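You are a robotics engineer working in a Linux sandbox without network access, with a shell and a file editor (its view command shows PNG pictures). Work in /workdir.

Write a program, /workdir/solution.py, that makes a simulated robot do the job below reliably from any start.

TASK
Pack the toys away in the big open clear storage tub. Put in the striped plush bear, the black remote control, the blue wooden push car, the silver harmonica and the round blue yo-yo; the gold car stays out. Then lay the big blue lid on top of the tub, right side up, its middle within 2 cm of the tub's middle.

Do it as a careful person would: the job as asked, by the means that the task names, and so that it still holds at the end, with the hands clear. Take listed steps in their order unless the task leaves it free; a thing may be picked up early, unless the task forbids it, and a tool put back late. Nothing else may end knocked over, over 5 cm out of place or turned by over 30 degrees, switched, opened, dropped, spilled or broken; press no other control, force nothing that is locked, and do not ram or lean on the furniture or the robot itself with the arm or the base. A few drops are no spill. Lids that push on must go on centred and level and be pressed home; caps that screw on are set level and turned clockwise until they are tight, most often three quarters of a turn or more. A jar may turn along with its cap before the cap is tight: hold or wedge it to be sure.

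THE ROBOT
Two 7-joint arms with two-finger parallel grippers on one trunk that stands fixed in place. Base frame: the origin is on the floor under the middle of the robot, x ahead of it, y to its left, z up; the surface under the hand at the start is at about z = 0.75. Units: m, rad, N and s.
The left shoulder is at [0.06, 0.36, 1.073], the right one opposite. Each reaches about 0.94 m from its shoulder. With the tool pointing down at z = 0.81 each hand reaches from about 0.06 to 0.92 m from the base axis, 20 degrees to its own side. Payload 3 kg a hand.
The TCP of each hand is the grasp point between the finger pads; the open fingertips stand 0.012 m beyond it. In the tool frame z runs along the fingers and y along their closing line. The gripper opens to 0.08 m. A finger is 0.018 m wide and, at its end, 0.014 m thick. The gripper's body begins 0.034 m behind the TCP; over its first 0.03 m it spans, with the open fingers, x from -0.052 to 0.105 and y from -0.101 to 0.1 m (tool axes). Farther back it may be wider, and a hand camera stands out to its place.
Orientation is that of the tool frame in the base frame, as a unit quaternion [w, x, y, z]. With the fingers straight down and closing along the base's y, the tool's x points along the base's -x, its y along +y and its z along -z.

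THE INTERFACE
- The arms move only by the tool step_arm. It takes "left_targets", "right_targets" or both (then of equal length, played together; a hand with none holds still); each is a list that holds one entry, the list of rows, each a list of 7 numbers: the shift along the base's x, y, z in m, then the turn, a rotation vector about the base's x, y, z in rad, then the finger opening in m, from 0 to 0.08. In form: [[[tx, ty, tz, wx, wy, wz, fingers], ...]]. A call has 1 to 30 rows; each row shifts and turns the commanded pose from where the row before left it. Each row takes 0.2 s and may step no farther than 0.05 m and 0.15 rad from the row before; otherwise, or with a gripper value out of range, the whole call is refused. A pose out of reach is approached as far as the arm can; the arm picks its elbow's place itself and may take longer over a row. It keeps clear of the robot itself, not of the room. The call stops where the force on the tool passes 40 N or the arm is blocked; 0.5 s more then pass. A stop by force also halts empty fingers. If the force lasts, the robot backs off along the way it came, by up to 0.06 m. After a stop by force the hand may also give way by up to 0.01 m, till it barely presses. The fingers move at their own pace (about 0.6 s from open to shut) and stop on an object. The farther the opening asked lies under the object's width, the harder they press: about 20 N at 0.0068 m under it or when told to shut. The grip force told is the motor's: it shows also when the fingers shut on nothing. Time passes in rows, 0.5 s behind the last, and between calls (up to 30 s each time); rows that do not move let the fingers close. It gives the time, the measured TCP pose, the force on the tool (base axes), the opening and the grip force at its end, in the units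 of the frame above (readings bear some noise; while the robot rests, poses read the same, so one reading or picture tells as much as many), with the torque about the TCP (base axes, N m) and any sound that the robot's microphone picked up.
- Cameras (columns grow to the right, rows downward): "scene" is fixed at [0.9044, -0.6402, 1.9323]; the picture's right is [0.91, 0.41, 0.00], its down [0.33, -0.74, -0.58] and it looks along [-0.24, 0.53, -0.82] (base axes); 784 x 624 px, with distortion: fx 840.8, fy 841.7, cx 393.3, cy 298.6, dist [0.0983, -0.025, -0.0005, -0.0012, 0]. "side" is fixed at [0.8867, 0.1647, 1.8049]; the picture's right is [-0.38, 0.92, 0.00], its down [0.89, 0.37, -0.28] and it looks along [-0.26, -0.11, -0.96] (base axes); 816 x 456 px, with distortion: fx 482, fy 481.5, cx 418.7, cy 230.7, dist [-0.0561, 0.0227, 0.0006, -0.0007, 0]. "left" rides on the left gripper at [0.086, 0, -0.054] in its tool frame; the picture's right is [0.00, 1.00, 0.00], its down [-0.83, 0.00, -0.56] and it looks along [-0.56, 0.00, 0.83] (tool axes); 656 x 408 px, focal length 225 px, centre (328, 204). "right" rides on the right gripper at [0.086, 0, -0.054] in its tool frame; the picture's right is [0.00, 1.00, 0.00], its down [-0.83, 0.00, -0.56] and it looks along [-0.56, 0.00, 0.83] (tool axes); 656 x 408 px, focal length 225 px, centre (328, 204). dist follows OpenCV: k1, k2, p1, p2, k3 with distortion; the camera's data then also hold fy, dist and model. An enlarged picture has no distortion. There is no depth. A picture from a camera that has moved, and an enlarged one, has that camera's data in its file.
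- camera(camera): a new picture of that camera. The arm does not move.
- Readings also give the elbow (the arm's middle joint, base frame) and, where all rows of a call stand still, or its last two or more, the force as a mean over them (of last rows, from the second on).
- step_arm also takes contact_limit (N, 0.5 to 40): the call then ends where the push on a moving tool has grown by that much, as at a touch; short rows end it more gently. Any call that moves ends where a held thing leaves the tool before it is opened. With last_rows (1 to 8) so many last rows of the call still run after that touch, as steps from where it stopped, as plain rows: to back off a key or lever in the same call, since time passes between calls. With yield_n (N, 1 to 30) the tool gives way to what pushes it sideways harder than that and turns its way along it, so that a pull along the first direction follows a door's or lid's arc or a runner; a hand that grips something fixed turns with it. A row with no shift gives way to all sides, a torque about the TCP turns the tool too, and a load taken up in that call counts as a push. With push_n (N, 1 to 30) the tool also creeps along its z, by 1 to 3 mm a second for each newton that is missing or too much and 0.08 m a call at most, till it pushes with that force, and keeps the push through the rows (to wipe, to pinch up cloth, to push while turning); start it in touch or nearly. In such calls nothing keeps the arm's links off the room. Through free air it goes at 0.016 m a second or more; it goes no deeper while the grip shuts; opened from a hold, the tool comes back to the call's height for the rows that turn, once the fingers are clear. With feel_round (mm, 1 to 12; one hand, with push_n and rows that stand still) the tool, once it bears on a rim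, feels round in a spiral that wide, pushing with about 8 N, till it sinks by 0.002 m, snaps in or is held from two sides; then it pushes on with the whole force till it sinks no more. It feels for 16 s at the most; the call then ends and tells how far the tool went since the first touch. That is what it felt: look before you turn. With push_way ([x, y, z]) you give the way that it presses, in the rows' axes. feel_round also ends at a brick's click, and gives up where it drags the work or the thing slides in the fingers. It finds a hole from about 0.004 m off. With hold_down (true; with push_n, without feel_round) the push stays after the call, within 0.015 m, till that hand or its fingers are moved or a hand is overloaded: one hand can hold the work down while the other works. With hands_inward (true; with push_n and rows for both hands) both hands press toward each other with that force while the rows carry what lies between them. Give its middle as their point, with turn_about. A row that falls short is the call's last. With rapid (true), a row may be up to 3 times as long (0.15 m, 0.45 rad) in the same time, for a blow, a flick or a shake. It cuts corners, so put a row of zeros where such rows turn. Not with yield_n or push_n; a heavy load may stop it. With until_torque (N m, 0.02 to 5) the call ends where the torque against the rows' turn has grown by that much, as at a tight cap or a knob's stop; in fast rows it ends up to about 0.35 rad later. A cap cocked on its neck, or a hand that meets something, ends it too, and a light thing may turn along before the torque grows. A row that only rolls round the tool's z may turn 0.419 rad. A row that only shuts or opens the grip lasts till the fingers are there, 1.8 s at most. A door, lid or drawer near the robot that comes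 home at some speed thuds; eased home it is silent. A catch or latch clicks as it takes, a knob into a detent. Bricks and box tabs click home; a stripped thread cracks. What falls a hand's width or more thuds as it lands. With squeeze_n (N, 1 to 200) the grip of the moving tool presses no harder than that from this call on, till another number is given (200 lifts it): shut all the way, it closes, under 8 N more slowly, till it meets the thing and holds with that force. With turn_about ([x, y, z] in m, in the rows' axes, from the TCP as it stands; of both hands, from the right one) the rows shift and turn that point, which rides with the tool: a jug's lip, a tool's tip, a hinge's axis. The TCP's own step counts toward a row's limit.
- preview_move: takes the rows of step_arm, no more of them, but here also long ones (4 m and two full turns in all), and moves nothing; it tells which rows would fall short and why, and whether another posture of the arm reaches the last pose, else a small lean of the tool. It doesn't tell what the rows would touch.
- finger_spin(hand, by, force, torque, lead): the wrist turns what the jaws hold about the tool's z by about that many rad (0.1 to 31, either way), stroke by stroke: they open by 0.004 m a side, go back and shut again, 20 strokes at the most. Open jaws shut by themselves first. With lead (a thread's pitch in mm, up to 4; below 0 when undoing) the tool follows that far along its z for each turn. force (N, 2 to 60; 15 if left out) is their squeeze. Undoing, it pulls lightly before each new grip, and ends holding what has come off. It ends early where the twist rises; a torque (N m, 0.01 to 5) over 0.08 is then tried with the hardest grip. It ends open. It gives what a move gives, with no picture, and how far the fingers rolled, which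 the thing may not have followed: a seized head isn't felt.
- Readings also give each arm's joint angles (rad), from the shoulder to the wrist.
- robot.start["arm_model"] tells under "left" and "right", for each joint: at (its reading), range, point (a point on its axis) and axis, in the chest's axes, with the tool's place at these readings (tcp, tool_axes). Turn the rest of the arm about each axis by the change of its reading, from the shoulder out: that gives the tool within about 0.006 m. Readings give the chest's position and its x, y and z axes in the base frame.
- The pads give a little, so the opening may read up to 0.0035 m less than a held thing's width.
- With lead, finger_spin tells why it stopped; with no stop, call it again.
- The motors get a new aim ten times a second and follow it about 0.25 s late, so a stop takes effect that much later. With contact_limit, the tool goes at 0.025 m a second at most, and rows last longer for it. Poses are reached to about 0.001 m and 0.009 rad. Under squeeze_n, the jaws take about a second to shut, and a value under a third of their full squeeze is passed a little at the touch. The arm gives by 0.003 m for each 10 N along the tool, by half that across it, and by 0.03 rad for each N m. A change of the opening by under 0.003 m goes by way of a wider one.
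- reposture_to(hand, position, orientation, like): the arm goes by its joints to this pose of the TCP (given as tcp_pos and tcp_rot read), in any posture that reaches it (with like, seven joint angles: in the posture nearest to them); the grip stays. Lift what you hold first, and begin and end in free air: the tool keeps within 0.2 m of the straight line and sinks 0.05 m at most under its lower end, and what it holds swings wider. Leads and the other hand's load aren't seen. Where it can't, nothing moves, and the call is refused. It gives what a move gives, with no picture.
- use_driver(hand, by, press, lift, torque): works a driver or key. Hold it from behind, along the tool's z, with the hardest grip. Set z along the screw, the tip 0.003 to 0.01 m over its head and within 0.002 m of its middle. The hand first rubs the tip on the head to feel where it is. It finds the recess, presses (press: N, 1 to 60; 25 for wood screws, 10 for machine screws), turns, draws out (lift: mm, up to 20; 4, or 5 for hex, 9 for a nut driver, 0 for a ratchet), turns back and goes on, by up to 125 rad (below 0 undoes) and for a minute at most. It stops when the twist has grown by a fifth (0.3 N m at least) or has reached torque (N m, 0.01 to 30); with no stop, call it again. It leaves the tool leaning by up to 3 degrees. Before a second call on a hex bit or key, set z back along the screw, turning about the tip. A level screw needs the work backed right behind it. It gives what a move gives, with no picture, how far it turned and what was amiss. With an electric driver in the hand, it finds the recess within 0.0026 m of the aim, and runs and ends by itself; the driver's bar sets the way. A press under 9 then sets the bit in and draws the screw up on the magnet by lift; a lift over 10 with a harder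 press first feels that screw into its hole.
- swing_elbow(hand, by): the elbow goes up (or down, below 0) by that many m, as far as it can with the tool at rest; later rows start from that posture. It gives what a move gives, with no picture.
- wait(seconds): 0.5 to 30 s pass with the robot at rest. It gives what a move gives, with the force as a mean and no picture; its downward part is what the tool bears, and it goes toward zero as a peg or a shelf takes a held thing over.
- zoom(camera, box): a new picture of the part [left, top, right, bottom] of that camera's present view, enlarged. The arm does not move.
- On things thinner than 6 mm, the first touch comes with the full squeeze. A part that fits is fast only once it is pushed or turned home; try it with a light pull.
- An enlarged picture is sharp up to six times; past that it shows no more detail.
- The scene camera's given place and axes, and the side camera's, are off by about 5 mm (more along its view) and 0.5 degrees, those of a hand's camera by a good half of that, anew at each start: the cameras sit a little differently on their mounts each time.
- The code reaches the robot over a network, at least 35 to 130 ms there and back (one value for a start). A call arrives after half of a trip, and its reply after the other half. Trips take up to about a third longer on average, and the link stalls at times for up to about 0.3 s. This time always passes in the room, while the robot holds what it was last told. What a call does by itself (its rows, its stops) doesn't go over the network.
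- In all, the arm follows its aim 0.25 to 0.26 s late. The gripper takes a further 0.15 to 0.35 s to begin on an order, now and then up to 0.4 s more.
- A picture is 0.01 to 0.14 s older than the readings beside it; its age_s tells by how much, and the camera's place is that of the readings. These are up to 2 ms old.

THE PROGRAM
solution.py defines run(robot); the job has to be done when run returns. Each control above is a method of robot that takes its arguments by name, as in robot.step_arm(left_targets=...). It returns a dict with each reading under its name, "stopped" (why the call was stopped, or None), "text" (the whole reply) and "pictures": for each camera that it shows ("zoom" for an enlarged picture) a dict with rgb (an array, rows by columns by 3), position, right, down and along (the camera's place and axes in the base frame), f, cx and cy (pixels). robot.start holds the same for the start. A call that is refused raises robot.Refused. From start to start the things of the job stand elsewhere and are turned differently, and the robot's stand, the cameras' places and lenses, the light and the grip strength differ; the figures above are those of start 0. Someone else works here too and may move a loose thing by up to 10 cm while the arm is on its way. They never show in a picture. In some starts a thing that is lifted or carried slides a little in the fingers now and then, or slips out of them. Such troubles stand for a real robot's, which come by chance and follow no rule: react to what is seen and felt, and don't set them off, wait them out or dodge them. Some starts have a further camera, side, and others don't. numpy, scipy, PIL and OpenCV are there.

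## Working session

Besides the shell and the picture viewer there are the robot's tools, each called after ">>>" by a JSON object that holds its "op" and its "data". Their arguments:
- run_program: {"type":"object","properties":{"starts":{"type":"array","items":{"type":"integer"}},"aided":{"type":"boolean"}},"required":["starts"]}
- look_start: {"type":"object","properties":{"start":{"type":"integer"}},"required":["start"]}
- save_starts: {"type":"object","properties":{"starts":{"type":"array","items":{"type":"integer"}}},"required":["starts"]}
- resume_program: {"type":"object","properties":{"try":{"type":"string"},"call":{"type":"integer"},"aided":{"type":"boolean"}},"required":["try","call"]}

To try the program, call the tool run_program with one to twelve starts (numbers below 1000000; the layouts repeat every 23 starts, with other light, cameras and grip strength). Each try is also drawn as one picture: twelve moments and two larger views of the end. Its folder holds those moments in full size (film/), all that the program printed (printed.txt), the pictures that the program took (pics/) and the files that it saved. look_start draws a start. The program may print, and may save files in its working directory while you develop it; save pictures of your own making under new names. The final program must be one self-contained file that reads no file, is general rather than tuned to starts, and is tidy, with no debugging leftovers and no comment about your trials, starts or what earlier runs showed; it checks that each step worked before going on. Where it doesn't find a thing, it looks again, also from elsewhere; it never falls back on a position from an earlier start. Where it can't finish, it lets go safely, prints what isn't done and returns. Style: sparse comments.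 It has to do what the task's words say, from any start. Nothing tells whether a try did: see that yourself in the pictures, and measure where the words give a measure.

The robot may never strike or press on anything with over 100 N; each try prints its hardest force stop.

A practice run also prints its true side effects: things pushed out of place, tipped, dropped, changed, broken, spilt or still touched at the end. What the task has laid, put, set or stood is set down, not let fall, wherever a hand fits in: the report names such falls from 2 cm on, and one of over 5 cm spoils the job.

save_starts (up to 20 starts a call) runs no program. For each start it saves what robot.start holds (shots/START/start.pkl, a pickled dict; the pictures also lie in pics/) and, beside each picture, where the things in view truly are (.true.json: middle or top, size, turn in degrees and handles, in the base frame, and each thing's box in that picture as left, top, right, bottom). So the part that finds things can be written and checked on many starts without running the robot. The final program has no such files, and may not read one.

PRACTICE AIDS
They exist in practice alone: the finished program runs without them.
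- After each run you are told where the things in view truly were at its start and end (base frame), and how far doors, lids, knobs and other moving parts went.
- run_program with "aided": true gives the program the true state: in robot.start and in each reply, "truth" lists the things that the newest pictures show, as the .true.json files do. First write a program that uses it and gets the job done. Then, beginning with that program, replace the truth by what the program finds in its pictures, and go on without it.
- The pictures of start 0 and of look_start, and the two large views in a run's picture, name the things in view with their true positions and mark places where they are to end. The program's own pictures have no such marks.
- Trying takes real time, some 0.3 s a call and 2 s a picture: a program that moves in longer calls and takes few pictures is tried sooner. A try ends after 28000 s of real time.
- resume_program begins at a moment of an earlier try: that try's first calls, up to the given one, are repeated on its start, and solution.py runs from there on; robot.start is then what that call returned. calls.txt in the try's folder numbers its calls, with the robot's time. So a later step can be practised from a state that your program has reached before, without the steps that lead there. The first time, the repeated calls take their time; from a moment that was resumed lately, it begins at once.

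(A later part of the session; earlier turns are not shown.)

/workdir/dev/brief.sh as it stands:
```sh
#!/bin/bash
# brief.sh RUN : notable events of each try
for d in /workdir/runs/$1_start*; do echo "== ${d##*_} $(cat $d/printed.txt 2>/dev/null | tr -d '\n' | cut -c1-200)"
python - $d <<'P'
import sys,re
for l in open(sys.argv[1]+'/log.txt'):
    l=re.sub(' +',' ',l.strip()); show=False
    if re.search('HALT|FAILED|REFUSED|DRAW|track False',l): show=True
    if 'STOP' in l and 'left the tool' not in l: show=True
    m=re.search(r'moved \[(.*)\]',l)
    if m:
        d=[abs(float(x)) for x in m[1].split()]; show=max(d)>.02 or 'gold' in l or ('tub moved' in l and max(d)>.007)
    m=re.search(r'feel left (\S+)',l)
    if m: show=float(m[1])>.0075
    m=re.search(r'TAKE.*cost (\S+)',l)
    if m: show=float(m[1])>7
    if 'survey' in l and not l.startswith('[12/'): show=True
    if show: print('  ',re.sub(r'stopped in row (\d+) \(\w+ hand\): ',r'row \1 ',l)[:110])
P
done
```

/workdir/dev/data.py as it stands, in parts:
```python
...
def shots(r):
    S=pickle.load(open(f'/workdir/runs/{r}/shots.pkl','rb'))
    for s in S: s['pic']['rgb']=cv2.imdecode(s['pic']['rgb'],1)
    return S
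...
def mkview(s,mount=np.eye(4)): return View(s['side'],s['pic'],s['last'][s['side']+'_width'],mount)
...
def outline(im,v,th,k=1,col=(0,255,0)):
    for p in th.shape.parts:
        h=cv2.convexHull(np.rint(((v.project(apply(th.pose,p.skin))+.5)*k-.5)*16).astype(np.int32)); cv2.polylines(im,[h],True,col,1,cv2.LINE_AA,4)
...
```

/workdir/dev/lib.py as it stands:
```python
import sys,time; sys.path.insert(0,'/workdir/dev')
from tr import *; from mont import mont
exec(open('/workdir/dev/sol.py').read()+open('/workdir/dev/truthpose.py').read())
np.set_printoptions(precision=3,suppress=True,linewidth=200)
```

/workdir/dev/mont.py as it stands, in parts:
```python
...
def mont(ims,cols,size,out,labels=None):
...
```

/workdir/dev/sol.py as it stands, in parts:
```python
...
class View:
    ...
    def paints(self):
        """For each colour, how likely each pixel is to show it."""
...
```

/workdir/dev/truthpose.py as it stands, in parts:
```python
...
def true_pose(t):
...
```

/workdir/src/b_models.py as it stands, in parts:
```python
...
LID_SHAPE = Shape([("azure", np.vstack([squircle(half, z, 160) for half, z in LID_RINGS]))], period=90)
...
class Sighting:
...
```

>>> {"op": "run_program", "data": {"starts": [85,62,22,45,87,80,84,12], "aided": true}}

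```text
start 85: the program ran to its end; ended at 439 s after 182 calls; force stops 0; side effects: none; picture: runs/016_start85/film.png
truly, at the start (base frame, m): striped plush bear middle [0.587, -0.162, 0.78]; clear storage tub middle [0.556, 0.192, 0.804], turned 172.0 degrees; blue wooden push car middle [0.773, 0.149, 0.785], turned 87.0 degrees; black remote control middle [0.756, -0.26, 0.765], turned -6.0 degrees; yo-yo middle [0.896, 0.031, 0.768], turned 78.0 degrees; harmonica middle [0.768, -0.097, 0.76], turned 129.0 degrees; blue tub lid middle [0.37, -0.23, 0.757], turned -90.0 degrees; orange forward key middle [0.722, -0.272, 0.767], slid to -0.0 (shut 0.0, open 0.002); left car door middle [0.72, -0.437, 0.779], turned to 0.0 degrees (shut 0.0, open 60.0); black reverse key middle [0.753, -0.274, 0.766], slid to -0.0 (shut 0.0, open 0.002); rear axle middle [0.663, -0.471, 0.765], turned to -0.0 degrees (shut 0.0, open 360.0); gold toy car middle [0.715, -0.47, 0.781], turned -89.0 degrees; battery middle [0.56, 0.385, 0.761], turned 3.0 degrees; right car door middle [0.721, -0.504, 0.779], turned to 0.0 degrees (shut 0.0, open 60.0); left front wheel middle [0.767, -0.433, 0.765], turned to 0.0 degrees (shut 0.0, open 360.0); rear push car wheels middle [0.771, 0.111, 0.766], turned to 0.0 degrees (shut 0.0, open 360.0)
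truly, at the end (base frame, m): striped plush bear middle [0.484, 0.216, 0.785]; clear storage tub middle [0.55, 0.199, 0.804], turned 168.0 degrees; blue wooden push car middle [0.605, 0.181, 0.789], turned -103.0 degrees; black remote control middle [0.544, 0.174, 0.769], turned 75.0 degrees; yo-yo middle [0.541, 0.271, 0.772], turned 160.0 degrees; harmonica middle [0.544, 0.164, 0.795], turned -101.0 degrees; blue tub lid middle [0.55, 0.199, 0.857], turned -103.0 degrees; sponge middle [0.55, 0.595, 0.766]; plastic cup middle [0.675, 0.62, 0.8], turned -90.0 degrees; battery middle [0.56, 0.455, 0.761], turned -3.0 degrees; surface spray bottle trigger middle [0.844, 0.62, 0.93], turned to -0.0 degrees (shut 0.0, open 20.0); rear axle middle [0.663, -0.471, 0.765], turned to -0.0 degrees (shut 0.0, open 360.0); battery middle [0.56, 0.42, 0.761], turned 0.0 degrees; right car door middle [0.721, -0.504, 0.779], turned to 0.0 degrees (shut 0.0, open 60.0); white battery tray middle [0.56, 0.42, 0.757], turned -90.0 degrees; small steel screwdriver middle [0.69, -0.575, 0.754], turned -149.0 degrees
truly, parts that move: orange forward key slides from 0 (shut) to 2 (open) mm: -0 at the start, -0 to -0 on the way, -0 at the end; left car door turns from 0 (shut) to 60 (open) degrees: 0 at the start, 0 to 0 on the way, 0 at the end; black reverse key slides from 0 (shut) to 2 (open) mm: -0 at the start, -0 to -0 on the way, -0 at the end; rear axle turns from 0 (shut) to 360 (open) degrees: -0 at the start, -0 to -0 on the way, -0 at the end; right car door turns from 0 (shut) to 60 (open) degrees: 0 at the start, 0 to 0 on the way, 0 at the end; left front wheel turns from 0 (shut) to 360 (open) degrees: 0 at the start, 0 to 0 on the way, 0 at the end; rear push car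 wheels turns from 0 (shut) to 360 (open) degrees: 0 at the start, -3.1 to 5.9 on the way, 5.9 at the end; front push car wheels turns from 0 (shut) to 360 (open) degrees: 0 at the start, 0 to 75.1 on the way, 75.1 at the end

start 62: the program ran to its end; ended at 486 s after 205 calls; force stops 0; side effects: none; picture: runs/016_start62/film.png
truly, at the start (base frame, m): striped plush bear middle [0.588, -0.162, 0.78]; clear storage tub middle [0.556, 0.192, 0.804], turned 172.0 degrees; blue wooden push car middle [0.773, 0.149, 0.785], turned 87.0 degrees; black remote control middle [0.756, -0.259, 0.765], turned -6.0 degrees; yo-yo middle [0.896, 0.031, 0.768], turned 78.0 degrees; harmonica middle [0.768, -0.097, 0.76], turned 129.0 degrees; blue tub lid middle [0.37, -0.23, 0.757], turned -90.0 degrees; orange forward key middle [0.722, -0.272, 0.767], slid to -0.0 (shut 0.0, open 0.002); left car door middle [0.72, -0.436, 0.779], turned to 0.0 degrees (shut 0.0, open 60.0); black reverse key middle [0.753, -0.273, 0.766], slid to -0.0 (shut 0.0, open 0.002); rear axle middle [0.663, -0.471, 0.765], turned to -0.0 degrees (shut 0.0, open 360.0); gold toy car middle [0.715, -0.47, 0.781], turned -89.0 degrees; battery middle [0.56, 0.385, 0.761], turned 3.0 degrees; left front wheel middle [0.767, -0.433, 0.765], turned to 0.0 degrees (shut 0.0, open 360.0); battery middle [0.56, 0.42, 0.761], turned 0.0 degrees; white battery tray middle [0.56, 0.42, 0.757], turned -90.0 degrees
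truly, at the end (base frame, m): striped plush bear middle [0.553, 0.267, 0.785]; clear storage tub middle [0.545, 0.201, 0.804], turned 167.0 degrees; blue wooden push car middle [0.532, 0.149, 0.789], turned 168.0 degrees; black remote control middle [0.51, 0.203, 0.769], turned -15.0 degrees; yo-yo middle [0.554, 0.206, 0.822], turned -155.0 degrees; harmonica middle [0.506, 0.206, 0.795], turned -13.0 degrees; blue tub lid middle [0.545, 0.201, 0.857], turned -103.0 degrees; sponge middle [0.55, 0.595, 0.766]; plastic cup middle [0.675, 0.62, 0.8], turned -90.0 degrees; battery middle [0.56, 0.455, 0.761], turned -3.0 degrees; surface spray bottle trigger middle [0.844, 0.62, 0.93], turned to -0.0 degrees (shut 0.0, open 20.0); battery middle [0.56, 0.42, 0.761], turned 0.0 degrees; rear axle middle [0.663, -0.471, 0.765], turned to -0.0 degrees (shut 0.0, open 360.0); white battery tray middle [0.56, 0.42, 0.757], turned -90.0 degrees; right car door middle [0.721, -0.503, 0.779], turned to 0.0 degrees (shut 0.0, open 60.0); small steel screwdriver middle [0.691, -0.575, 0.754], turned -149.0 degrees
truly, parts that move: orange forward key slides from 0 (shut) to 2 (open) mm: -0 at the start, -0 to -0 on the way, -0 at the end; left car door turns from 0 (shut) to 60 (open) degrees: 0 at the start, 0 to 0 on the way, 0 at the end; black reverse key slides from 0 (shut) to 2 (open) mm: -0 at the start, -0 to -0 on the way, -0 at the end; rear axle turns from 0 (shut) to 360 (open) degrees: -0 at the start, -0 to -0 on the way, -0 at the end; left front wheel turns from 0 (shut) to 360 (open) degrees: 0 at the start, 0 to 0 on the way, 0 at the end; front push car wheels turns from 0 (shut) to 360 (open) degrees: 0 at the start, -70.3 to 0.7 on the way, -70.3 at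 the end; kitchen scale tare button slides from 0 (shut) to 2 (open) mm: -0 at the start, -0 to -0 on the way, -0 at the end; rear push car wheels turns from 0 (shut) to 360 (open) degrees: 0 at the start, -22.5 to 1.2 on the way, -22.5 at the end

start 22: the program ran to its end; ended at 541 s after 224 calls; force stops 0; side effects: none; picture: runs/016_start22/film.png
truly, at the start (base frame, m): striped plush bear middle [0.543, -0.238, 0.78]; clear storage tub middle [0.482, 0.014, 0.804], turned -86.0 degrees; blue wooden push car middle [0.639, 0.301, 0.785], turned 84.0 degrees; black remote control middle [0.703, -0.382, 0.765], turned -25.0 degrees; yo-yo middle [0.918, -0.113, 0.768], turned 62.0 degrees; harmonica middle [0.772, -0.024, 0.76], turned -100.0 degrees; blue tub lid middle [0.317, -0.29, 0.757], turned -90.0 degrees; rear push car wheels middle [0.635, 0.263, 0.766], turned to 0.0 degrees (shut 0.0, open 360.0); battery middle [0.56, 0.285, 0.761], turned 3.0 degrees; battery middle [0.56, 0.32, 0.761], turned 0.0 degrees; white battery tray middle [0.56, 0.32, 0.757], turned -90.0 degrees; front push car wheels middle [0.643, 0.339, 0.766], turned to 0.0 degrees (shut 0.0, open 360.0); battery middle [0.56, 0.355, 0.761], turned -3.0 degrees; orange forward key middle [0.667, -0.383, 0.767], slid to -0.0 (shut 0.0, open 0.002); kitchen scale tare button middle [0.729, 0.32, 0.769], slid to -0.0 (shut 0.0, open 0.002); black reverse key middle [0.696, -0.394, 0.766], slid to -0.0 (shut 0.0, open 0.002)
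truly, at the end (base frame, m): striped plush bear middle [0.42, 0.003, 0.785]; clear storage tub middle [0.484, 0.016, 0.804], turned -86.0 degrees; blue wooden push car middle [0.542, 0.026, 0.789], turned 95.0 degrees; black remote control middle [0.485, 0.045, 0.769], turned -86.0 degrees; yo-yo middle [0.5, -0.054, 0.781], turned -4.0 degrees; harmonica middle [0.482, 0.053, 0.795], turned -87.0 degrees; blue tub lid middle [0.485, 0.016, 0.857], turned -88.0 degrees; sponge middle [0.55, 0.495, 0.766]; plastic cup middle [0.675, 0.52, 0.8], turned -90.0 degrees; rear axle middle [0.61, -0.532, 0.765], turned to -0.0 degrees (shut 0.0, open 360.0); right car door middle [0.668, -0.564, 0.779], turned to 0.0 degrees (shut 0.0, open 60.0); gold toy car middle [0.662, -0.531, 0.781], turned -89.0 degrees; left car door middle [0.667, -0.497, 0.779], turned to 0.0 degrees (shut 0.0, open 60.0); small steel screwdriver middle [0.638, -0.635, 0.754], turned -149.0 degrees; surface spray bottle trigger middle [0.844, 0.52, 0.93], turned to -0.0 degrees (shut 0.0, open 20.0); right front wheel middle [0.716, -0.567, 0.765], turned to 0.0 degrees (shut 0.0, open 360.0)
truly, parts that move: rear push car wheels turns from 0 (shut) to 360 (open) degrees: 0 at the start, -7.8 to 0 on the way, -7.8 at the end; front push car wheels turns from 0 (shut) to 360 (open) degrees: 0 at the start, -3.9 to 0 on the way, -3.2 at the end; orange forward key slides from 0 (shut) to 2 (open) mm: -0 at the start, -0 to -0 on the way, -0 at the end; kitchen scale tare button slides from 0 (shut) to 2 (open) mm: -0 at the start, -0 to -0 on the way, -0 at the end; black reverse key slides from 0 (shut) to 2 (open) mm: -0 at the start, -0 to -0 on the way, -0 at the end; surface spray bottle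 trigger turns from 0 (shut) to 20 (open) degrees: -0 at the start, -0 to -0 on the way, -0 at the end; left car door turns from 0 (shut) to 60 (open) degrees: 0 at the start, 0 to 0 on the way, 0 at the end; rear axle turns from 0 (shut) to 360 (open) degrees: -0 at the start, -0 to -0 on the way, -0 at the end

start 45: the program ran to its end; ended at 558 s after 241 calls; force stops 0; side effects: none; picture: runs/016_start45/film.png
truly, at the start (base frame, m): striped plush bear middle [0.543, -0.238, 0.78]; clear storage tub middle [0.482, 0.014, 0.804], turned -86.0 degrees; blue wooden push car middle [0.639, 0.301, 0.785], turned 84.0 degrees; black remote control middle [0.703, -0.382, 0.765], turned -25.0 degrees; yo-yo middle [0.918, -0.113, 0.768], turned 62.0 degrees; harmonica middle [0.772, -0.024, 0.76], turned -100.0 degrees; blue tub lid middle [0.317, -0.29, 0.757], turned -90.0 degrees; battery middle [0.56, 0.285, 0.761], turned 3.0 degrees; rear push car wheels middle [0.635, 0.263, 0.766], turned to 0.0 degrees (shut 0.0, open 360.0); battery middle [0.56, 0.32, 0.761], turned 0.0 degrees; white battery tray middle [0.56, 0.32, 0.757], turned -90.0 degrees; battery middle [0.56, 0.355, 0.761], turned -3.0 degrees; front push car wheels middle [0.643, 0.339, 0.766], turned to 0.0 degrees (shut 0.0, open 360.0); orange forward key middle [0.667, -0.383, 0.767], slid to -0.0 (shut 0.0, open 0.002); black reverse key middle [0.696, -0.394, 0.766], slid to -0.0 (shut 0.0, open 0.002); kitchen scale tare button middle [0.729, 0.32, 0.769], slid to -0.0 (shut 0.0, open 0.002)
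truly, at the end (base frame, m): striped plush bear middle [0.414, 0.008, 0.786]; clear storage tub middle [0.482, 0.015, 0.804], turned -86.0 degrees; blue wooden push car middle [0.532, 0.026, 0.789], turned 93.0 degrees; black remote control middle [0.483, 0.047, 0.769], turned -87.0 degrees; yo-yo middle [0.48, -0.057, 0.772], turned 43.0 degrees; harmonica middle [0.478, 0.053, 0.795], turned -87.0 degrees; blue tub lid middle [0.482, 0.015, 0.857], turned -86.0 degrees; sponge middle [0.55, 0.495, 0.766]; plastic cup middle [0.675, 0.52, 0.8], turned -90.0 degrees; rear axle middle [0.61, -0.532, 0.765], turned to -0.0 degrees (shut 0.0, open 360.0); right car door middle [0.668, -0.564, 0.779], turned to 0.0 degrees (shut 0.0, open 60.0); gold toy car middle [0.662, -0.531, 0.781], turned -89.0 degrees; left car door middle [0.667, -0.497, 0.779], turned to 0.0 degrees (shut 0.0, open 60.0); small steel screwdriver middle [0.638, -0.635, 0.754], turned -149.0 degrees; surface spray bottle trigger middle [0.844, 0.52, 0.93], turned to -0.0 degrees (shut 0.0, open 20.0); right front wheel middle [0.716, -0.567, 0.765], turned to 0.0 degrees (shut 0.0, open 360.0)
truly, parts that move: rear push car wheels turns from 0 (shut) to 360 (open) degrees: 0 at the start, 0 to 4.2 on the way, 2.5 at the end; front push car wheels turns from 0 (shut) to 360 (open) degrees: 0 at the start, 0 to 4 on the way, 2.3 at the end; orange forward key slides from 0 (shut) to 2 (open) mm: -0 at the start, -0 to -0 on the way, -0 at the end; black reverse key slides from 0 (shut) to 2 (open) mm: -0 at the start, -0 to -0 on the way, -0 at the end; kitchen scale tare button slides from 0 (shut) to 2 (open) mm: -0 at the start, -0 to -0 on the way, -0 at the end; surface spray bottle trigger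 turns from 0 (shut) to 20 (open) degrees: -0 at the start, -0 to -0 on the way, -0 at the end; left car door turns from 0 (shut) to 60 (open) degrees: 0 at the start, 0 to 0 on the way, 0 at the end; rear axle turns from 0 (shut) to 360 (open) degrees: -0 at the start, -0 to -0 on the way, -0 at the end

start 87: the program ran to its end; ended at 523 s after 235 calls; force stops 0; side effects: none; picture: runs/016_start87/film.png
truly, at the start (base frame, m): striped plush bear middle [0.646, -0.153, 0.78]; clear storage tub middle [0.471, 0.121, 0.804], turned 60.0 degrees; blue wooden push car middle [0.899, 0.225, 0.785], turned -146.0 degrees; black remote control middle [0.771, -0.352, 0.765], turned 5.0 degrees; yo-yo middle [0.701, 0.213, 0.768], turned -158.0 degrees; harmonica middle [0.876, 0.047, 0.76], turned -172.0 degrees; blue tub lid middle [0.401, -0.19, 0.757], turned -90.0 degrees; battery middle [0.56, 0.385, 0.761], turned 3.0 degrees; battery middle [0.56, 0.42, 0.761], turned 0.0 degrees; white battery tray middle [0.56, 0.42, 0.757], turned -90.0 degrees; battery middle [0.56, 0.455, 0.761], turned -3.0 degrees; kitchen scale tare button middle [0.729, 0.42, 0.769], slid to -0.0 (shut 0.0, open 0.002); sponge middle [0.55, 0.595, 0.766]; kitchen scale middle [0.815, 0.475, 0.759], turned -90.0 degrees; plastic cup middle [0.675, 0.62, 0.8], turned -90.0 degrees; surface spray bottle trigger middle [0.844, 0.62, 0.93], turned to -0.0 degrees (shut 0.0, open 20.0)
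truly, at the end (base frame, m): striped plush bear middle [0.411, 0.151, 0.786]; clear storage tub middle [0.471, 0.121, 0.804], turned 60.0 degrees; blue wooden push car middle [0.519, 0.096, 0.789], turned -119.0 degrees; black remote control middle [0.46, 0.089, 0.769], turned 64.0 degrees; yo-yo middle [0.478, 0.131, 0.822], turned 25.0 degrees; harmonica middle [0.458, 0.093, 0.795], turned 60.0 degrees; blue tub lid middle [0.471, 0.117, 0.865], turned -120.0 degrees; sponge middle [0.55, 0.595, 0.766]; plastic cup middle [0.675, 0.62, 0.8], turned -90.0 degrees; battery middle [0.56, 0.455, 0.761], turned -3.0 degrees; surface spray bottle trigger middle [0.844, 0.62, 0.93], turned to -0.0 degrees (shut 0.0, open 20.0); battery middle [0.56, 0.42, 0.761], turned 0.0 degrees; white battery tray middle [0.56, 0.42, 0.757], turned -90.0 degrees; battery middle [0.56, 0.385, 0.761], turned 3.0 degrees; rear axle middle [0.695, -0.432, 0.765], turned to -0.0 degrees (shut 0.0, open 360.0); small steel screwdriver middle [0.722, -0.535, 0.754], turned -149.0 degrees
truly, parts that move: kitchen scale tare button slides from 0 (shut) to 2 (open) mm: -0 at the start, -0 to -0 on the way, -0 at the end; surface spray bottle trigger turns from 0 (shut) to 20 (open) degrees: -0 at the start, -0 to -0 on the way, -0 at the end; rear axle turns from 0 (shut) to 360 (open) degrees: -0 at the start, -0 to -0 on the way, -0 at the end; orange forward key slides from 0 (shut) to 2 (open) mm: -0 at the start, -0 to -0 on the way, -0 at the end; left car door turns from 0 (shut) to 60 (open) degrees: 0 at the start, 0 to 0 on the way, 0 at the end; black reverse key slides from 0 (shut) to 2 (open) mm: -0 at the start, -0 to -0 on the way, -0 at the end; front push car wheels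 turns from 0 (shut) to 360 (open) degrees: 0 at the start, -1.8 to 16.7 on the way, 11.8 at the end; clear pencil case lid turns from 0 (shut) to 110 (open) degrees: 134.7 at the start, 134.7 to 134.7 on the way, 134.7 at the end

start 80: the program ran to its end; ended at 475 s after 200 calls; force stops 0; side effects: none; picture: runs/016_start80/film.png
truly, at the start (base frame, m): striped plush bear middle [0.609, -0.372, 0.78]; clear storage tub middle [0.486, 0.017, 0.804], turned 16.0 degrees; blue wooden push car middle [0.621, 0.271, 0.785], turned -50.0 degrees; black remote control middle [0.737, -0.197, 0.765], turned 44.0 degrees; yo-yo middle [0.779, 0.081, 0.768], turned 19.0 degrees; harmonica middle [0.859, 0.01, 0.76], turned -6.0 degrees; blue tub lid middle [0.37, -0.275, 0.757], turned -90.0 degrees; front push car wheels middle [0.646, 0.242, 0.766], turned to -0.0 degrees (shut 0.0, open 360.0); rear push car wheels middle [0.596, 0.3, 0.766], turned to -0.0 degrees (shut 0.0, open 360.0); left car door middle [0.72, -0.482, 0.779], turned to 0.0 degrees (shut 0.0, open 60.0)
truly, at the end (base frame, m): striped plush bear middle [0.468, 0.079, 0.785]; clear storage tub middle [0.488, 0.014, 0.804], turned 16.0 degrees; blue wooden push car middle [0.494, -0.043, 0.789], turned -165.0 degrees; black remote control middle [0.459, 0.003, 0.769], turned 16.0 degrees; yo-yo middle [0.548, 0.042, 0.772], turned 180.0 degrees; harmonica middle [0.451, 0.001, 0.795], turned -164.0 degrees; blue tub lid middle [0.488, 0.014, 0.857], turned -75.0 degrees; plastic cup middle [0.675, 0.62, 0.8], turned -90.0 degrees; battery middle [0.56, 0.455, 0.761], turned -3.0 degrees; right car door middle [0.721, -0.549, 0.779], turned to 0.0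 degrees (shut 0.0, open 60.0); battery middle [0.56, 0.42, 0.761], turned 0.0 degrees; gold toy car middle [0.715, -0.515, 0.781], turned -89.0 degrees; white battery tray middle [0.56, 0.42, 0.757], turned -90.0 degrees; small steel screwdriver middle [0.69, -0.62, 0.754], turned -149.0 degrees; left car door middle [0.72, -0.482, 0.779], turned to 0.0 degrees (shut 0.0, open 60.0); battery middle [0.56, 0.385, 0.761], turned 3.0 degrees
truly, parts that move: front push car wheels turns from 0 (shut) to 360 (open) degrees: -0 at the start, -0 to 11.7 on the way, 11.6 at the end; rear push car wheels turns from 0 (shut) to 360 (open) degrees: -0 at the start, -0.3 to 5.6 on the way, -0.3 at the end; left car door turns from 0 (shut) to 60 (open) degrees: 0 at the start, 0 to 0 on the way, 0 at the end; kitchen scale tare button slides from 0 (shut) to 2 (open) mm: -0 at the start, -0 to -0 on the way, -0 at the end; rear axle turns from 0 (shut) to 360 (open) degrees: -0 at the start, -0 to -0 on the way, -0 at the end; orange forward key slides from 0 (shut) to 2 (open) mm: -0 at the start, -0 to -0 on the way, -0 at the end; clear pencil case lid turns from 0 (shut) to 110 (open) degrees: 134.7 at the start, 134.7 to 134.7 on the way, 134.7 at the end; right car door turns from 0 (shut) to 60 (open) degrees: 0 at the start, 0 to 0 on the way, 0 at the end

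start 84: the program ran to its end; ended at 458 s after 209 calls; force stops 0; side effects: none; picture: runs/016_start84/film.png
truly, at the start (base frame, m): striped plush bear middle [0.655, 0.007, 0.78]; clear storage tub middle [0.528, 0.23, 0.804], turned -90.0 degrees; blue wooden push car middle [0.922, 0.136, 0.785], turned -122.0 degrees; black remote control middle [0.796, -0.189, 0.765], turned -23.0 degrees; yo-yo middle [0.869, -0.039, 0.768], turned -92.0 degrees; harmonica middle [0.719, 0.172, 0.76], turned 40.0 degrees; blue tub lid middle [0.408, -0.09, 0.757], turned -90.0 degrees; rear axle middle [0.701, -0.332, 0.765], turned to -0.0 degrees (shut 0.0, open 360.0); orange forward key middle [0.76, -0.191, 0.767], slid to -0.0 (shut 0.0, open 0.002); left car door middle [0.758, -0.298, 0.779], turned to 0.0 degrees (shut 0.0, open 60.0); battery middle [0.66, 0.485, 0.761], turned 3.0 degrees; gold toy car middle [0.753, -0.331, 0.781], turned -89.0 degrees; black reverse key middle [0.789, -0.202, 0.766], slid to -0.0 (shut 0.0, open 0.002); battery middle [0.66, 0.52, 0.761], turned 0.0 degrees; right car door middle [0.759, -0.365, 0.779], turned to 0.0 degrees (shut 0.0, open 60.0)
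truly, at the end (base frame, m): striped plush bear middle [0.593, 0.232, 0.785]; clear storage tub middle [0.527, 0.229, 0.804], turned -90.0 degrees; blue wooden push car middle [0.47, 0.236, 0.789], turned -95.0 degrees; black remote control middle [0.526, 0.264, 0.769], turned -94.0 degrees; yo-yo middle [0.537, 0.17, 0.772], turned 160.0 degrees; harmonica middle [0.531, 0.271, 0.795], turned 90.0 degrees; blue tub lid middle [0.527, 0.229, 0.857], turned -90.0 degrees; battery middle [0.66, 0.555, 0.761], turned -3.0 degrees; sponge middle [0.65, 0.695, 0.766]; battery middle [0.66, 0.52, 0.761], turned 0.0 degrees; white battery tray middle [0.66, 0.52, 0.757], turned -90.0 degrees; battery middle [0.66, 0.485, 0.761], turned 3.0 degrees; plastic cup middle [0.775, 0.72, 0.8], turned -90.0 degrees; small steel screwdriver middle [0.728, -0.435, 0.754], turned -149.0 degrees; kitchen scale tare button middle [0.829, 0.52, 0.769], slid to -0.0 (shut 0.0, open 0.002)
truly, parts that move: rear axle turns from 0 (shut) to 360 (open) degrees: -0 at the start, -0 to -0 on the way, -0 at the end; orange forward key slides from 0 (shut) to 2 (open) mm: -0 at the start, -0 to -0 on the way, -0 at the end; left car door turns from 0 (shut) to 60 (open) degrees: 0 at the start, 0 to 0 on the way, 0 at the end; black reverse key slides from 0 (shut) to 2 (open) mm: -0 at the start, -0 to -0 on the way, -0 at the end; right car door turns from 0 (shut) to 60 (open) degrees: 0 at the start, 0 to 0 on the way, 0 at the end; left front wheel turns from 0 (shut) to 360 (open) degrees: 0 at the start, 0 to 0 on the way, 0 at the end; front push car wheels turns from 0 (shut) to 360 (open) degrees: 0 at the start, -8.8 to 54.5 on the way, 54.5 at the end; rear push car wheels turns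 from 0 (shut) to 360 (open) degrees: 0 at the start, -13.4 to 17.9 on the way, 17.9 at the end

start 12: the program ran to its end; ended at 428 s after 188 calls; force stops 0; side effects: none; picture: runs/016_start12/film.png
truly, at the start (base frame, m): striped plush bear middle [0.666, -0.042, 0.78]; clear storage tub middle [0.565, 0.298, 0.804], turned -88.0 degrees; blue wooden push car middle [0.823, 0.409, 0.785], turned 92.0 degrees; black remote control middle [0.823, -0.047, 0.765], turned -55.0 degrees; yo-yo middle [0.803, 0.07, 0.768], turned 51.0 degrees; harmonica middle [0.731, 0.117, 0.76], turned -88.0 degrees; blue tub lid middle [0.42, -0.037, 0.757], turned -90.0 degrees; battery middle [0.61, 0.485, 0.761], turned 3.0 degrees; battery middle [0.61, 0.52, 0.761], turned 0.0 degrees; white battery tray middle [0.61, 0.52, 0.757], turned -90.0 degrees; battery middle [0.61, 0.555, 0.761], turned -3.0 degrees; kitchen scale tare button middle [0.779, 0.52, 0.769], slid to -0.0 (shut 0.0, open 0.002)
truly, at the end (base frame, m): striped plush bear middle [0.497, 0.291, 0.785]; clear storage tub middle [0.565, 0.298, 0.804], turned -88.0 degrees; blue wooden push car middle [0.622, 0.31, 0.789], turned 92.0 degrees; black remote control middle [0.57, 0.324, 0.769], turned -88.0 degrees; yo-yo middle [0.57, 0.234, 0.772], turned -60.0 degrees; harmonica middle [0.567, 0.335, 0.795], turned 92.0 degrees; blue tub lid middle [0.565, 0.298, 0.857], turned -88.0 degrees; battery middle [0.61, 0.555, 0.761], turned -3.0 degrees; sponge middle [0.6, 0.695, 0.766]; battery middle [0.61, 0.52, 0.761], turned 0.0 degrees; white battery tray middle [0.61, 0.52, 0.757], turned -90.0 degrees; battery middle [0.61, 0.485, 0.761], turned 3.0 degrees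; plastic cup middle [0.725, 0.72, 0.8], turned -90.0 degrees; orange forward key middle [0.553, 0.356, 0.77], slid to -0.0 (shut 0.0, open 0.002); front push car wheels middle [0.62, 0.348, 0.77], turned to -0.7 degrees (shut 0.0, open 360.0); kitchen scale tare button middle [0.779, 0.52, 0.769], slid to -0.0 (shut 0.0, open 0.002)
truly, parts that move: kitchen scale tare button slides from 0 (shut) to 2 (open) mm: -0 at the start, -0 to -0 on the way, -0 at the end; rear axle turns from 0 (shut) to 360 (open) degrees: -0 at the start, -0 to -0 on the way, -0 at the end; left car door turns from 0 (shut) to 60 (open) degrees: 0 at the start, 0 to 0 on the way, 0 at the end; left front wheel turns from 0 (shut) to 360 (open) degrees: 0 at the start, 0 to 0 on the way, 0 at the end; right car door turns from 0 (shut) to 60 (open) degrees: 0 at the start, 0 to 0 on the way, 0 at the end; rear push car wheels turns from 0 (shut) to 360 (open) degrees: 0 at the start, -18.8 to 0 on the way, -18.4 at the end; right front wheel turns from 0 (shut) to 360 (open) degrees: 0 at the start, 0 to 0 on the way, 0 at the end; black reverse key slides from 0 (shut) to 2 (open) mm: -0 at the start, -0 to -0 on the way, -0 at the end
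```

```bash
cd /workdir; dev/brief.sh 016
```

```text
== start12 
   [22/12] survey tub e[-1 0] y0 lid e[-1 1 0] y0 t0/0 s0.95 bear e[0 0 0] y-0 t0/None s0.77 car e[0 0 0] y-1 t0/
   [60/22] DRAW [-0.092 0.028 0. ] 0.002
== start22 
   [22/12] survey tub e[-1 0] y-0 lid e[-1 0 0] y1 t0/0 s0.89 bear e[ 0 -1 0] y2 t0/None s0.78 car e[0 1 0] y0 t0
   [58/21] HALT row 10 the held thing left the tool; the commanded pose is now the measured
   [144/40] TAKE yo-yo right cost 20.722 grip (0.006 0.000 2) lean [ -0. -47.]
   [152/42] DRAW [-0.159 -0.056 0. ] 0.039
== start45 
   [22/12] survey tub e[0 0] y-0 lid e[ 0 -1 0] y0 t0/0 s0.89 bear e[0 0 0] y2 t0/None s0.78 car e[0 1 0] y1 t0/0
   [99/30] t 231 harmonica moved [-0.061 0.004 0. ] tilt 0
   [105/32] HALT the harmonica is not where it was
   [145/41] TAKE yo-yo right cost 20.784 grip (0.006 0.000 2) lean [ 1. -47.]
   [155/43] DRAW [-0.15 -0.056 0. ] 0.039
   [204/53] HALT the lid lies otherwise
   [211/56] HALT the lid lies otherwise
== start62 
   [22/12] survey tub e[0 1] y0 lid e[1 1 0] y-0 t0/0 s0.87 bear e[0 1 0] y-0 t0/None s0.74 car e[1 1 0] y-0 t0/0
   [51/20] t 112 black remote control moved [-0.046 0.042 0.001] tilt 0
   [57/22] HALT the remote control is not where it was
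   [129/41] TAKE yo-yo left cost 9.225 grip (0.016 0.000 6.500) lean [-12. -32.]
   [136/43] DRAW [-0.128 -0.101 0. ] 0.002
   [137/43] t 327 clear storage tub moved [-0.011 0.008 0. ] tilt 0
== start80 
   [22/12] survey tub e[0 0] y-0 lid e[0 0 0] y-1 t0/0 s0.89 bear e[-2 0 0] y3 t0/None s0.76 car e[1 0 0] y1 t0/0
   [108/31] DRAW [-0.12 -0.09 0. ] 0.002
== start84 
   [34/20] survey tub e[0 0] y0 lid e[-1 0 0] y-1 t0/0 s0.90 bear e[0 0 0] y0 t0/None s0.71 car e[0 0 0] y-0 t0/0
   [89/34] DRAW [-0.132 -0.026 0. ] 0.002
   [125/45] DRAW [ 0.051 -0.013 0. ] 0.002
   [201/65] track False tub e[0 1] y-0
== start85 
   [22/12] survey tub e[0 0] y0 lid e[0 0 0] y-0 t0/0 s0.88 bear e[1 0 0] y1 t0/None s0.74 car e[0 0 0] y0 t0/0 s
   [112/34] TAKE yo-yo left cost 9.225 grip (0.016 0.000 6.500) lean [-13. -31.]
   [119/36] DRAW [-0.127 -0.1 0. ] 0.004
== start87 
   [22/12] survey tub e[-1 0] y0 lid e[ 0 -1 0] y-0 t0/0 s0.86 bear e[-1 -1 0] y2 t0/None s0.74 car e[-1 0 0] y0 
   [47/19] TAKE remote control right cost 13.561 grip (0.024 0.000 0.000) lean [ 1. -8.]
   [54/21] DRAW [-0.044 0.093 0. ] 0.002
   [104/32] DRAW [-0.078 0.015 0. ] 0.002
   [126/39] feel left 0.023
   [131/40] feel left 0.020
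   [139/41] t 310 blue wooden push car moved [-0.002 0.001 -0.021] tilt 0
   [156/46] DRAW [-0.109 0.045 0. ] 0.007
   [158/46] feel left 0.010
   [224/65] feel left 0.013
```

```bash
cd /workdir; sed -i "s/not l.startswith('\[12\/')/not re.match(r'\\\\[2[0-5]\/12',l)/" dev/brief.sh; awk '/TAKE lid/{p=1} p' runs/016_start45/log.txt | grep -v 'inspect\|reposture' | cut -c1-150; echo; awk '/TAKE push car/{n++} n>1' runs/016_start87/log.txt | grep -v 'reposture' | cut -c1-250 | sed -n '1,14p;36,60p'; grep inspect runs/016_start87/log.txt | sed -n 4,5p
```

```text
[201/52] TAKE lid left cost -0.029 grip (0.000 0.000 0.000) lean [ 0. -0.]
[204/53]   recheck lid e[-12  -1   0] y7 t0/0 s0.58 drift 0.029
[204/53] HALT the lid lies otherwise
[209/55] TAKE lid left cost 0.116 grip (0.000 0.000 0.000) lean [ 0. -0.]
[211/56]   recheck lid e[1 1 0] y-0 t0/0 s0.77 drift 0.029
[211/56] HALT the lid lies otherwise
[215/58] TAKE lid left cost 0.015 grip (0.000 0.000 0.000) lean [ 0. -0.]
[217/59]   recheck lid e[-1  1  0] y-1 t0/0 s0.72 drift 0.003
[220/60]   recheck lid e[-1  1  0] y-0 t0/0 s0.79 drift 0.001
[221/60]   width 0.015
[227/61]   held lid e[ 0  0 -1] y-0 t10/9 s0.88
[227/61]   track True tub e[0 0] y-0
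[229/62]   held lid e[ 0 -1  0] y-0 t0/1 s0.82
[229/62]   track True tub e[0 0] y-0
[231/63]   held lid e[ 0 -1 -1] y-1 t0/1 s0.89
[231/63]   track True tub e[0 0] y-0
[232/63]   feel left 0.004
[235/64]   track True tub e[ 0 -1] y-0
[241/66] cpu 40.886

[116/36] TAKE push car left cost 0.000 grip (-0.009 1.571 0.000) lean [ 0. -0.]
[118/37]   recheck car e[0 0 0] y0 t0/0 s0.86 drift 0.001
[121/38]   recheck car e[0 0 0] y0 t0/0 s0.76 drift 0.000
[122/38]   width 0.056
[122/38]   stow fall 0.005 cost 0.017
[124/39]   track True tub e[-1  0] y0
[126/39]   feel left 0.023
[129/40]   track True tub e[-1  0] y0
[131/40]   feel left 0.020
[134/41]   track True tub e[-1  0] y0
[139/41]    t 310 blue wooden push car moved [-0.002  0.001 -0.021] tilt 0
[144/43] inspect tub e[0 0] y0 bear e[-1  1 -2] y-0 t10/None s0.55 cont e[1 0 0] y-1 t0/0 s0.50 car e[ 1 -1 -4] y0 t3/0 s0.84
[144/43] TAKE harmonica left cost 3.500 grip (-0.034 0.000 2) lean [  3. -24.]
[146/44]   recheck harm e[ 2 -2  0] y0 t0/0 s0.87 drift 0.001
[206/60] inspect tub e[0 0] y0 bear e[-3  1  0] y1 t8/None s0.53 cont e[0 0 0] y-0 t0/0 s0.51 car e[ 0 -1 -3] y0 t5/0 s0.83 harm e[-1  0 -1] y2 t1/2 s0.70 yo-y e[ 0  0 -2] y-0 t2/2 s0.80
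[206/60] TAKE lid right cost 0.434 grip (0.000 0.000 0.000) lean [ 0. -0.]
[209/61]   recheck lid e[ 0 -1  0] y1 t0/0 s0.76 drift 0.002
[211/61]   feel left 0.003
[212/62]   recheck lid e[ 0 -1  0] y1 t0/0 s0.88 drift 0.001
[213/62]   width 0.015
[219/63]   held lid e[0 4 3] y-0 t6/4 s0.85
[219/63]   track True tub e[0 0] y0
[221/64]   held lid e[0 5 4] y-1 t0/1 s0.85
[221/64]   track True tub e[0 0] y0
[223/65]   held lid e[0 4 3] y0 t0/1 s0.88
[223/65]   track True tub e[0 0] y0
[224/65]   feel left 0.013
[227/66]   track True tub e[0 0] y0
[234/68] inspect tub e[0 0] y0 bear e[-3  1  0] y1 t8/None s0.53 cont e[0 0 0] y-0 t0/0 s0.51 car e[ 0 -1 -3] y0 t5/0 s0.83 harm e[-1  1 -1] y2 t1/2 s0.70 yo-y e[ 0  0 -2] y-0 t2/2 s0.80 lid e[-1  0  0] y1 t0/0 s0.84
[235/68] cpu 39.530
[98/30] inspect tub e[0 0] y0 bear e[-2  1  0] y0 t6/None s0.54 cont e[ 1 -1  0] y1 t0/0 s0.50
[116/36] inspect tub e[-1  0] y0 bear e[-2  0 -2] y0 t7/None s0.54 cont e[1 0 0] y0 t0/0 s0.52
```

```bash
cd /workdir; cat > /tmp/c12.py <<'E'
import sys; sys.path.insert(0,'dev')
from data import *
ims=[]
def pair(s,col='azure',tilt=False):
    v=mkview(s,s['mounts'][s['side']]); im=(255*(v.rgb/255.)**.75).astype(np.uint8); th=Sighting(LID_SHAPE,true_pose(s['truth']['blue tub lid']))
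    p=np.dstack([(v.paints[col]*255).astype(np.uint8)]*3); p[v.clear==0]=(90,0,0)
    outline(p,v,th); return [im,p]
S=shots('016_start45'); ims+=pair(S[52])
S=shots('016_start87'); ims+=pair(S[63]); ims+=[S[38]['pic']['rgb'],S[41]['pic']['rgb']]
for i in (37,38,39,40):
    s=S[i]; print(s['truth']['blue wooden push car'],s['last']['left_tcp_pos'],s['last']['left_width'])
mont(ims,2,(656,408),'v/a.png')
E
python /tmp/c12.py
```

```text
{'name': 'blue wooden push car', 'centre': [0.821, 0.24, 0.785], 'size': [0.125, 0.04, 0.053], 'yaw': -145.0, 'tilt': 0, 'foot_top_z': [0.759, 0.812]} [0.8287, 0.2445, 0.8054] 0.0799
{'name': 'blue wooden push car', 'centre': [0.517, 0.095, 0.925], 'size': [0.125, 0.04, 0.053], 'yaw': -120.0, 'tilt': 8, 'foot_top_z': [0.89, 0.959]} [0.5203, 0.0996, 0.9456] 0.0559
{'name': 'blue wooden push car', 'centre': [0.52, 0.095, 0.924], 'size': [0.125, 0.04, 0.053], 'yaw': -120.0, 'tilt': 8, 'foot_top_z': [0.889, 0.959]} [0.5231, 0.0993, 0.9452] 0.0559
{'name': 'blue wooden push car', 'centre': [0.52, 0.101, 0.923], 'size': [0.125, 0.04, 0.053], 'yaw': -119.0, 'tilt': 10, 'foot_top_z': [0.886, 0.96]} [0.5245, 0.1048, 0.9434] 0.0559
```

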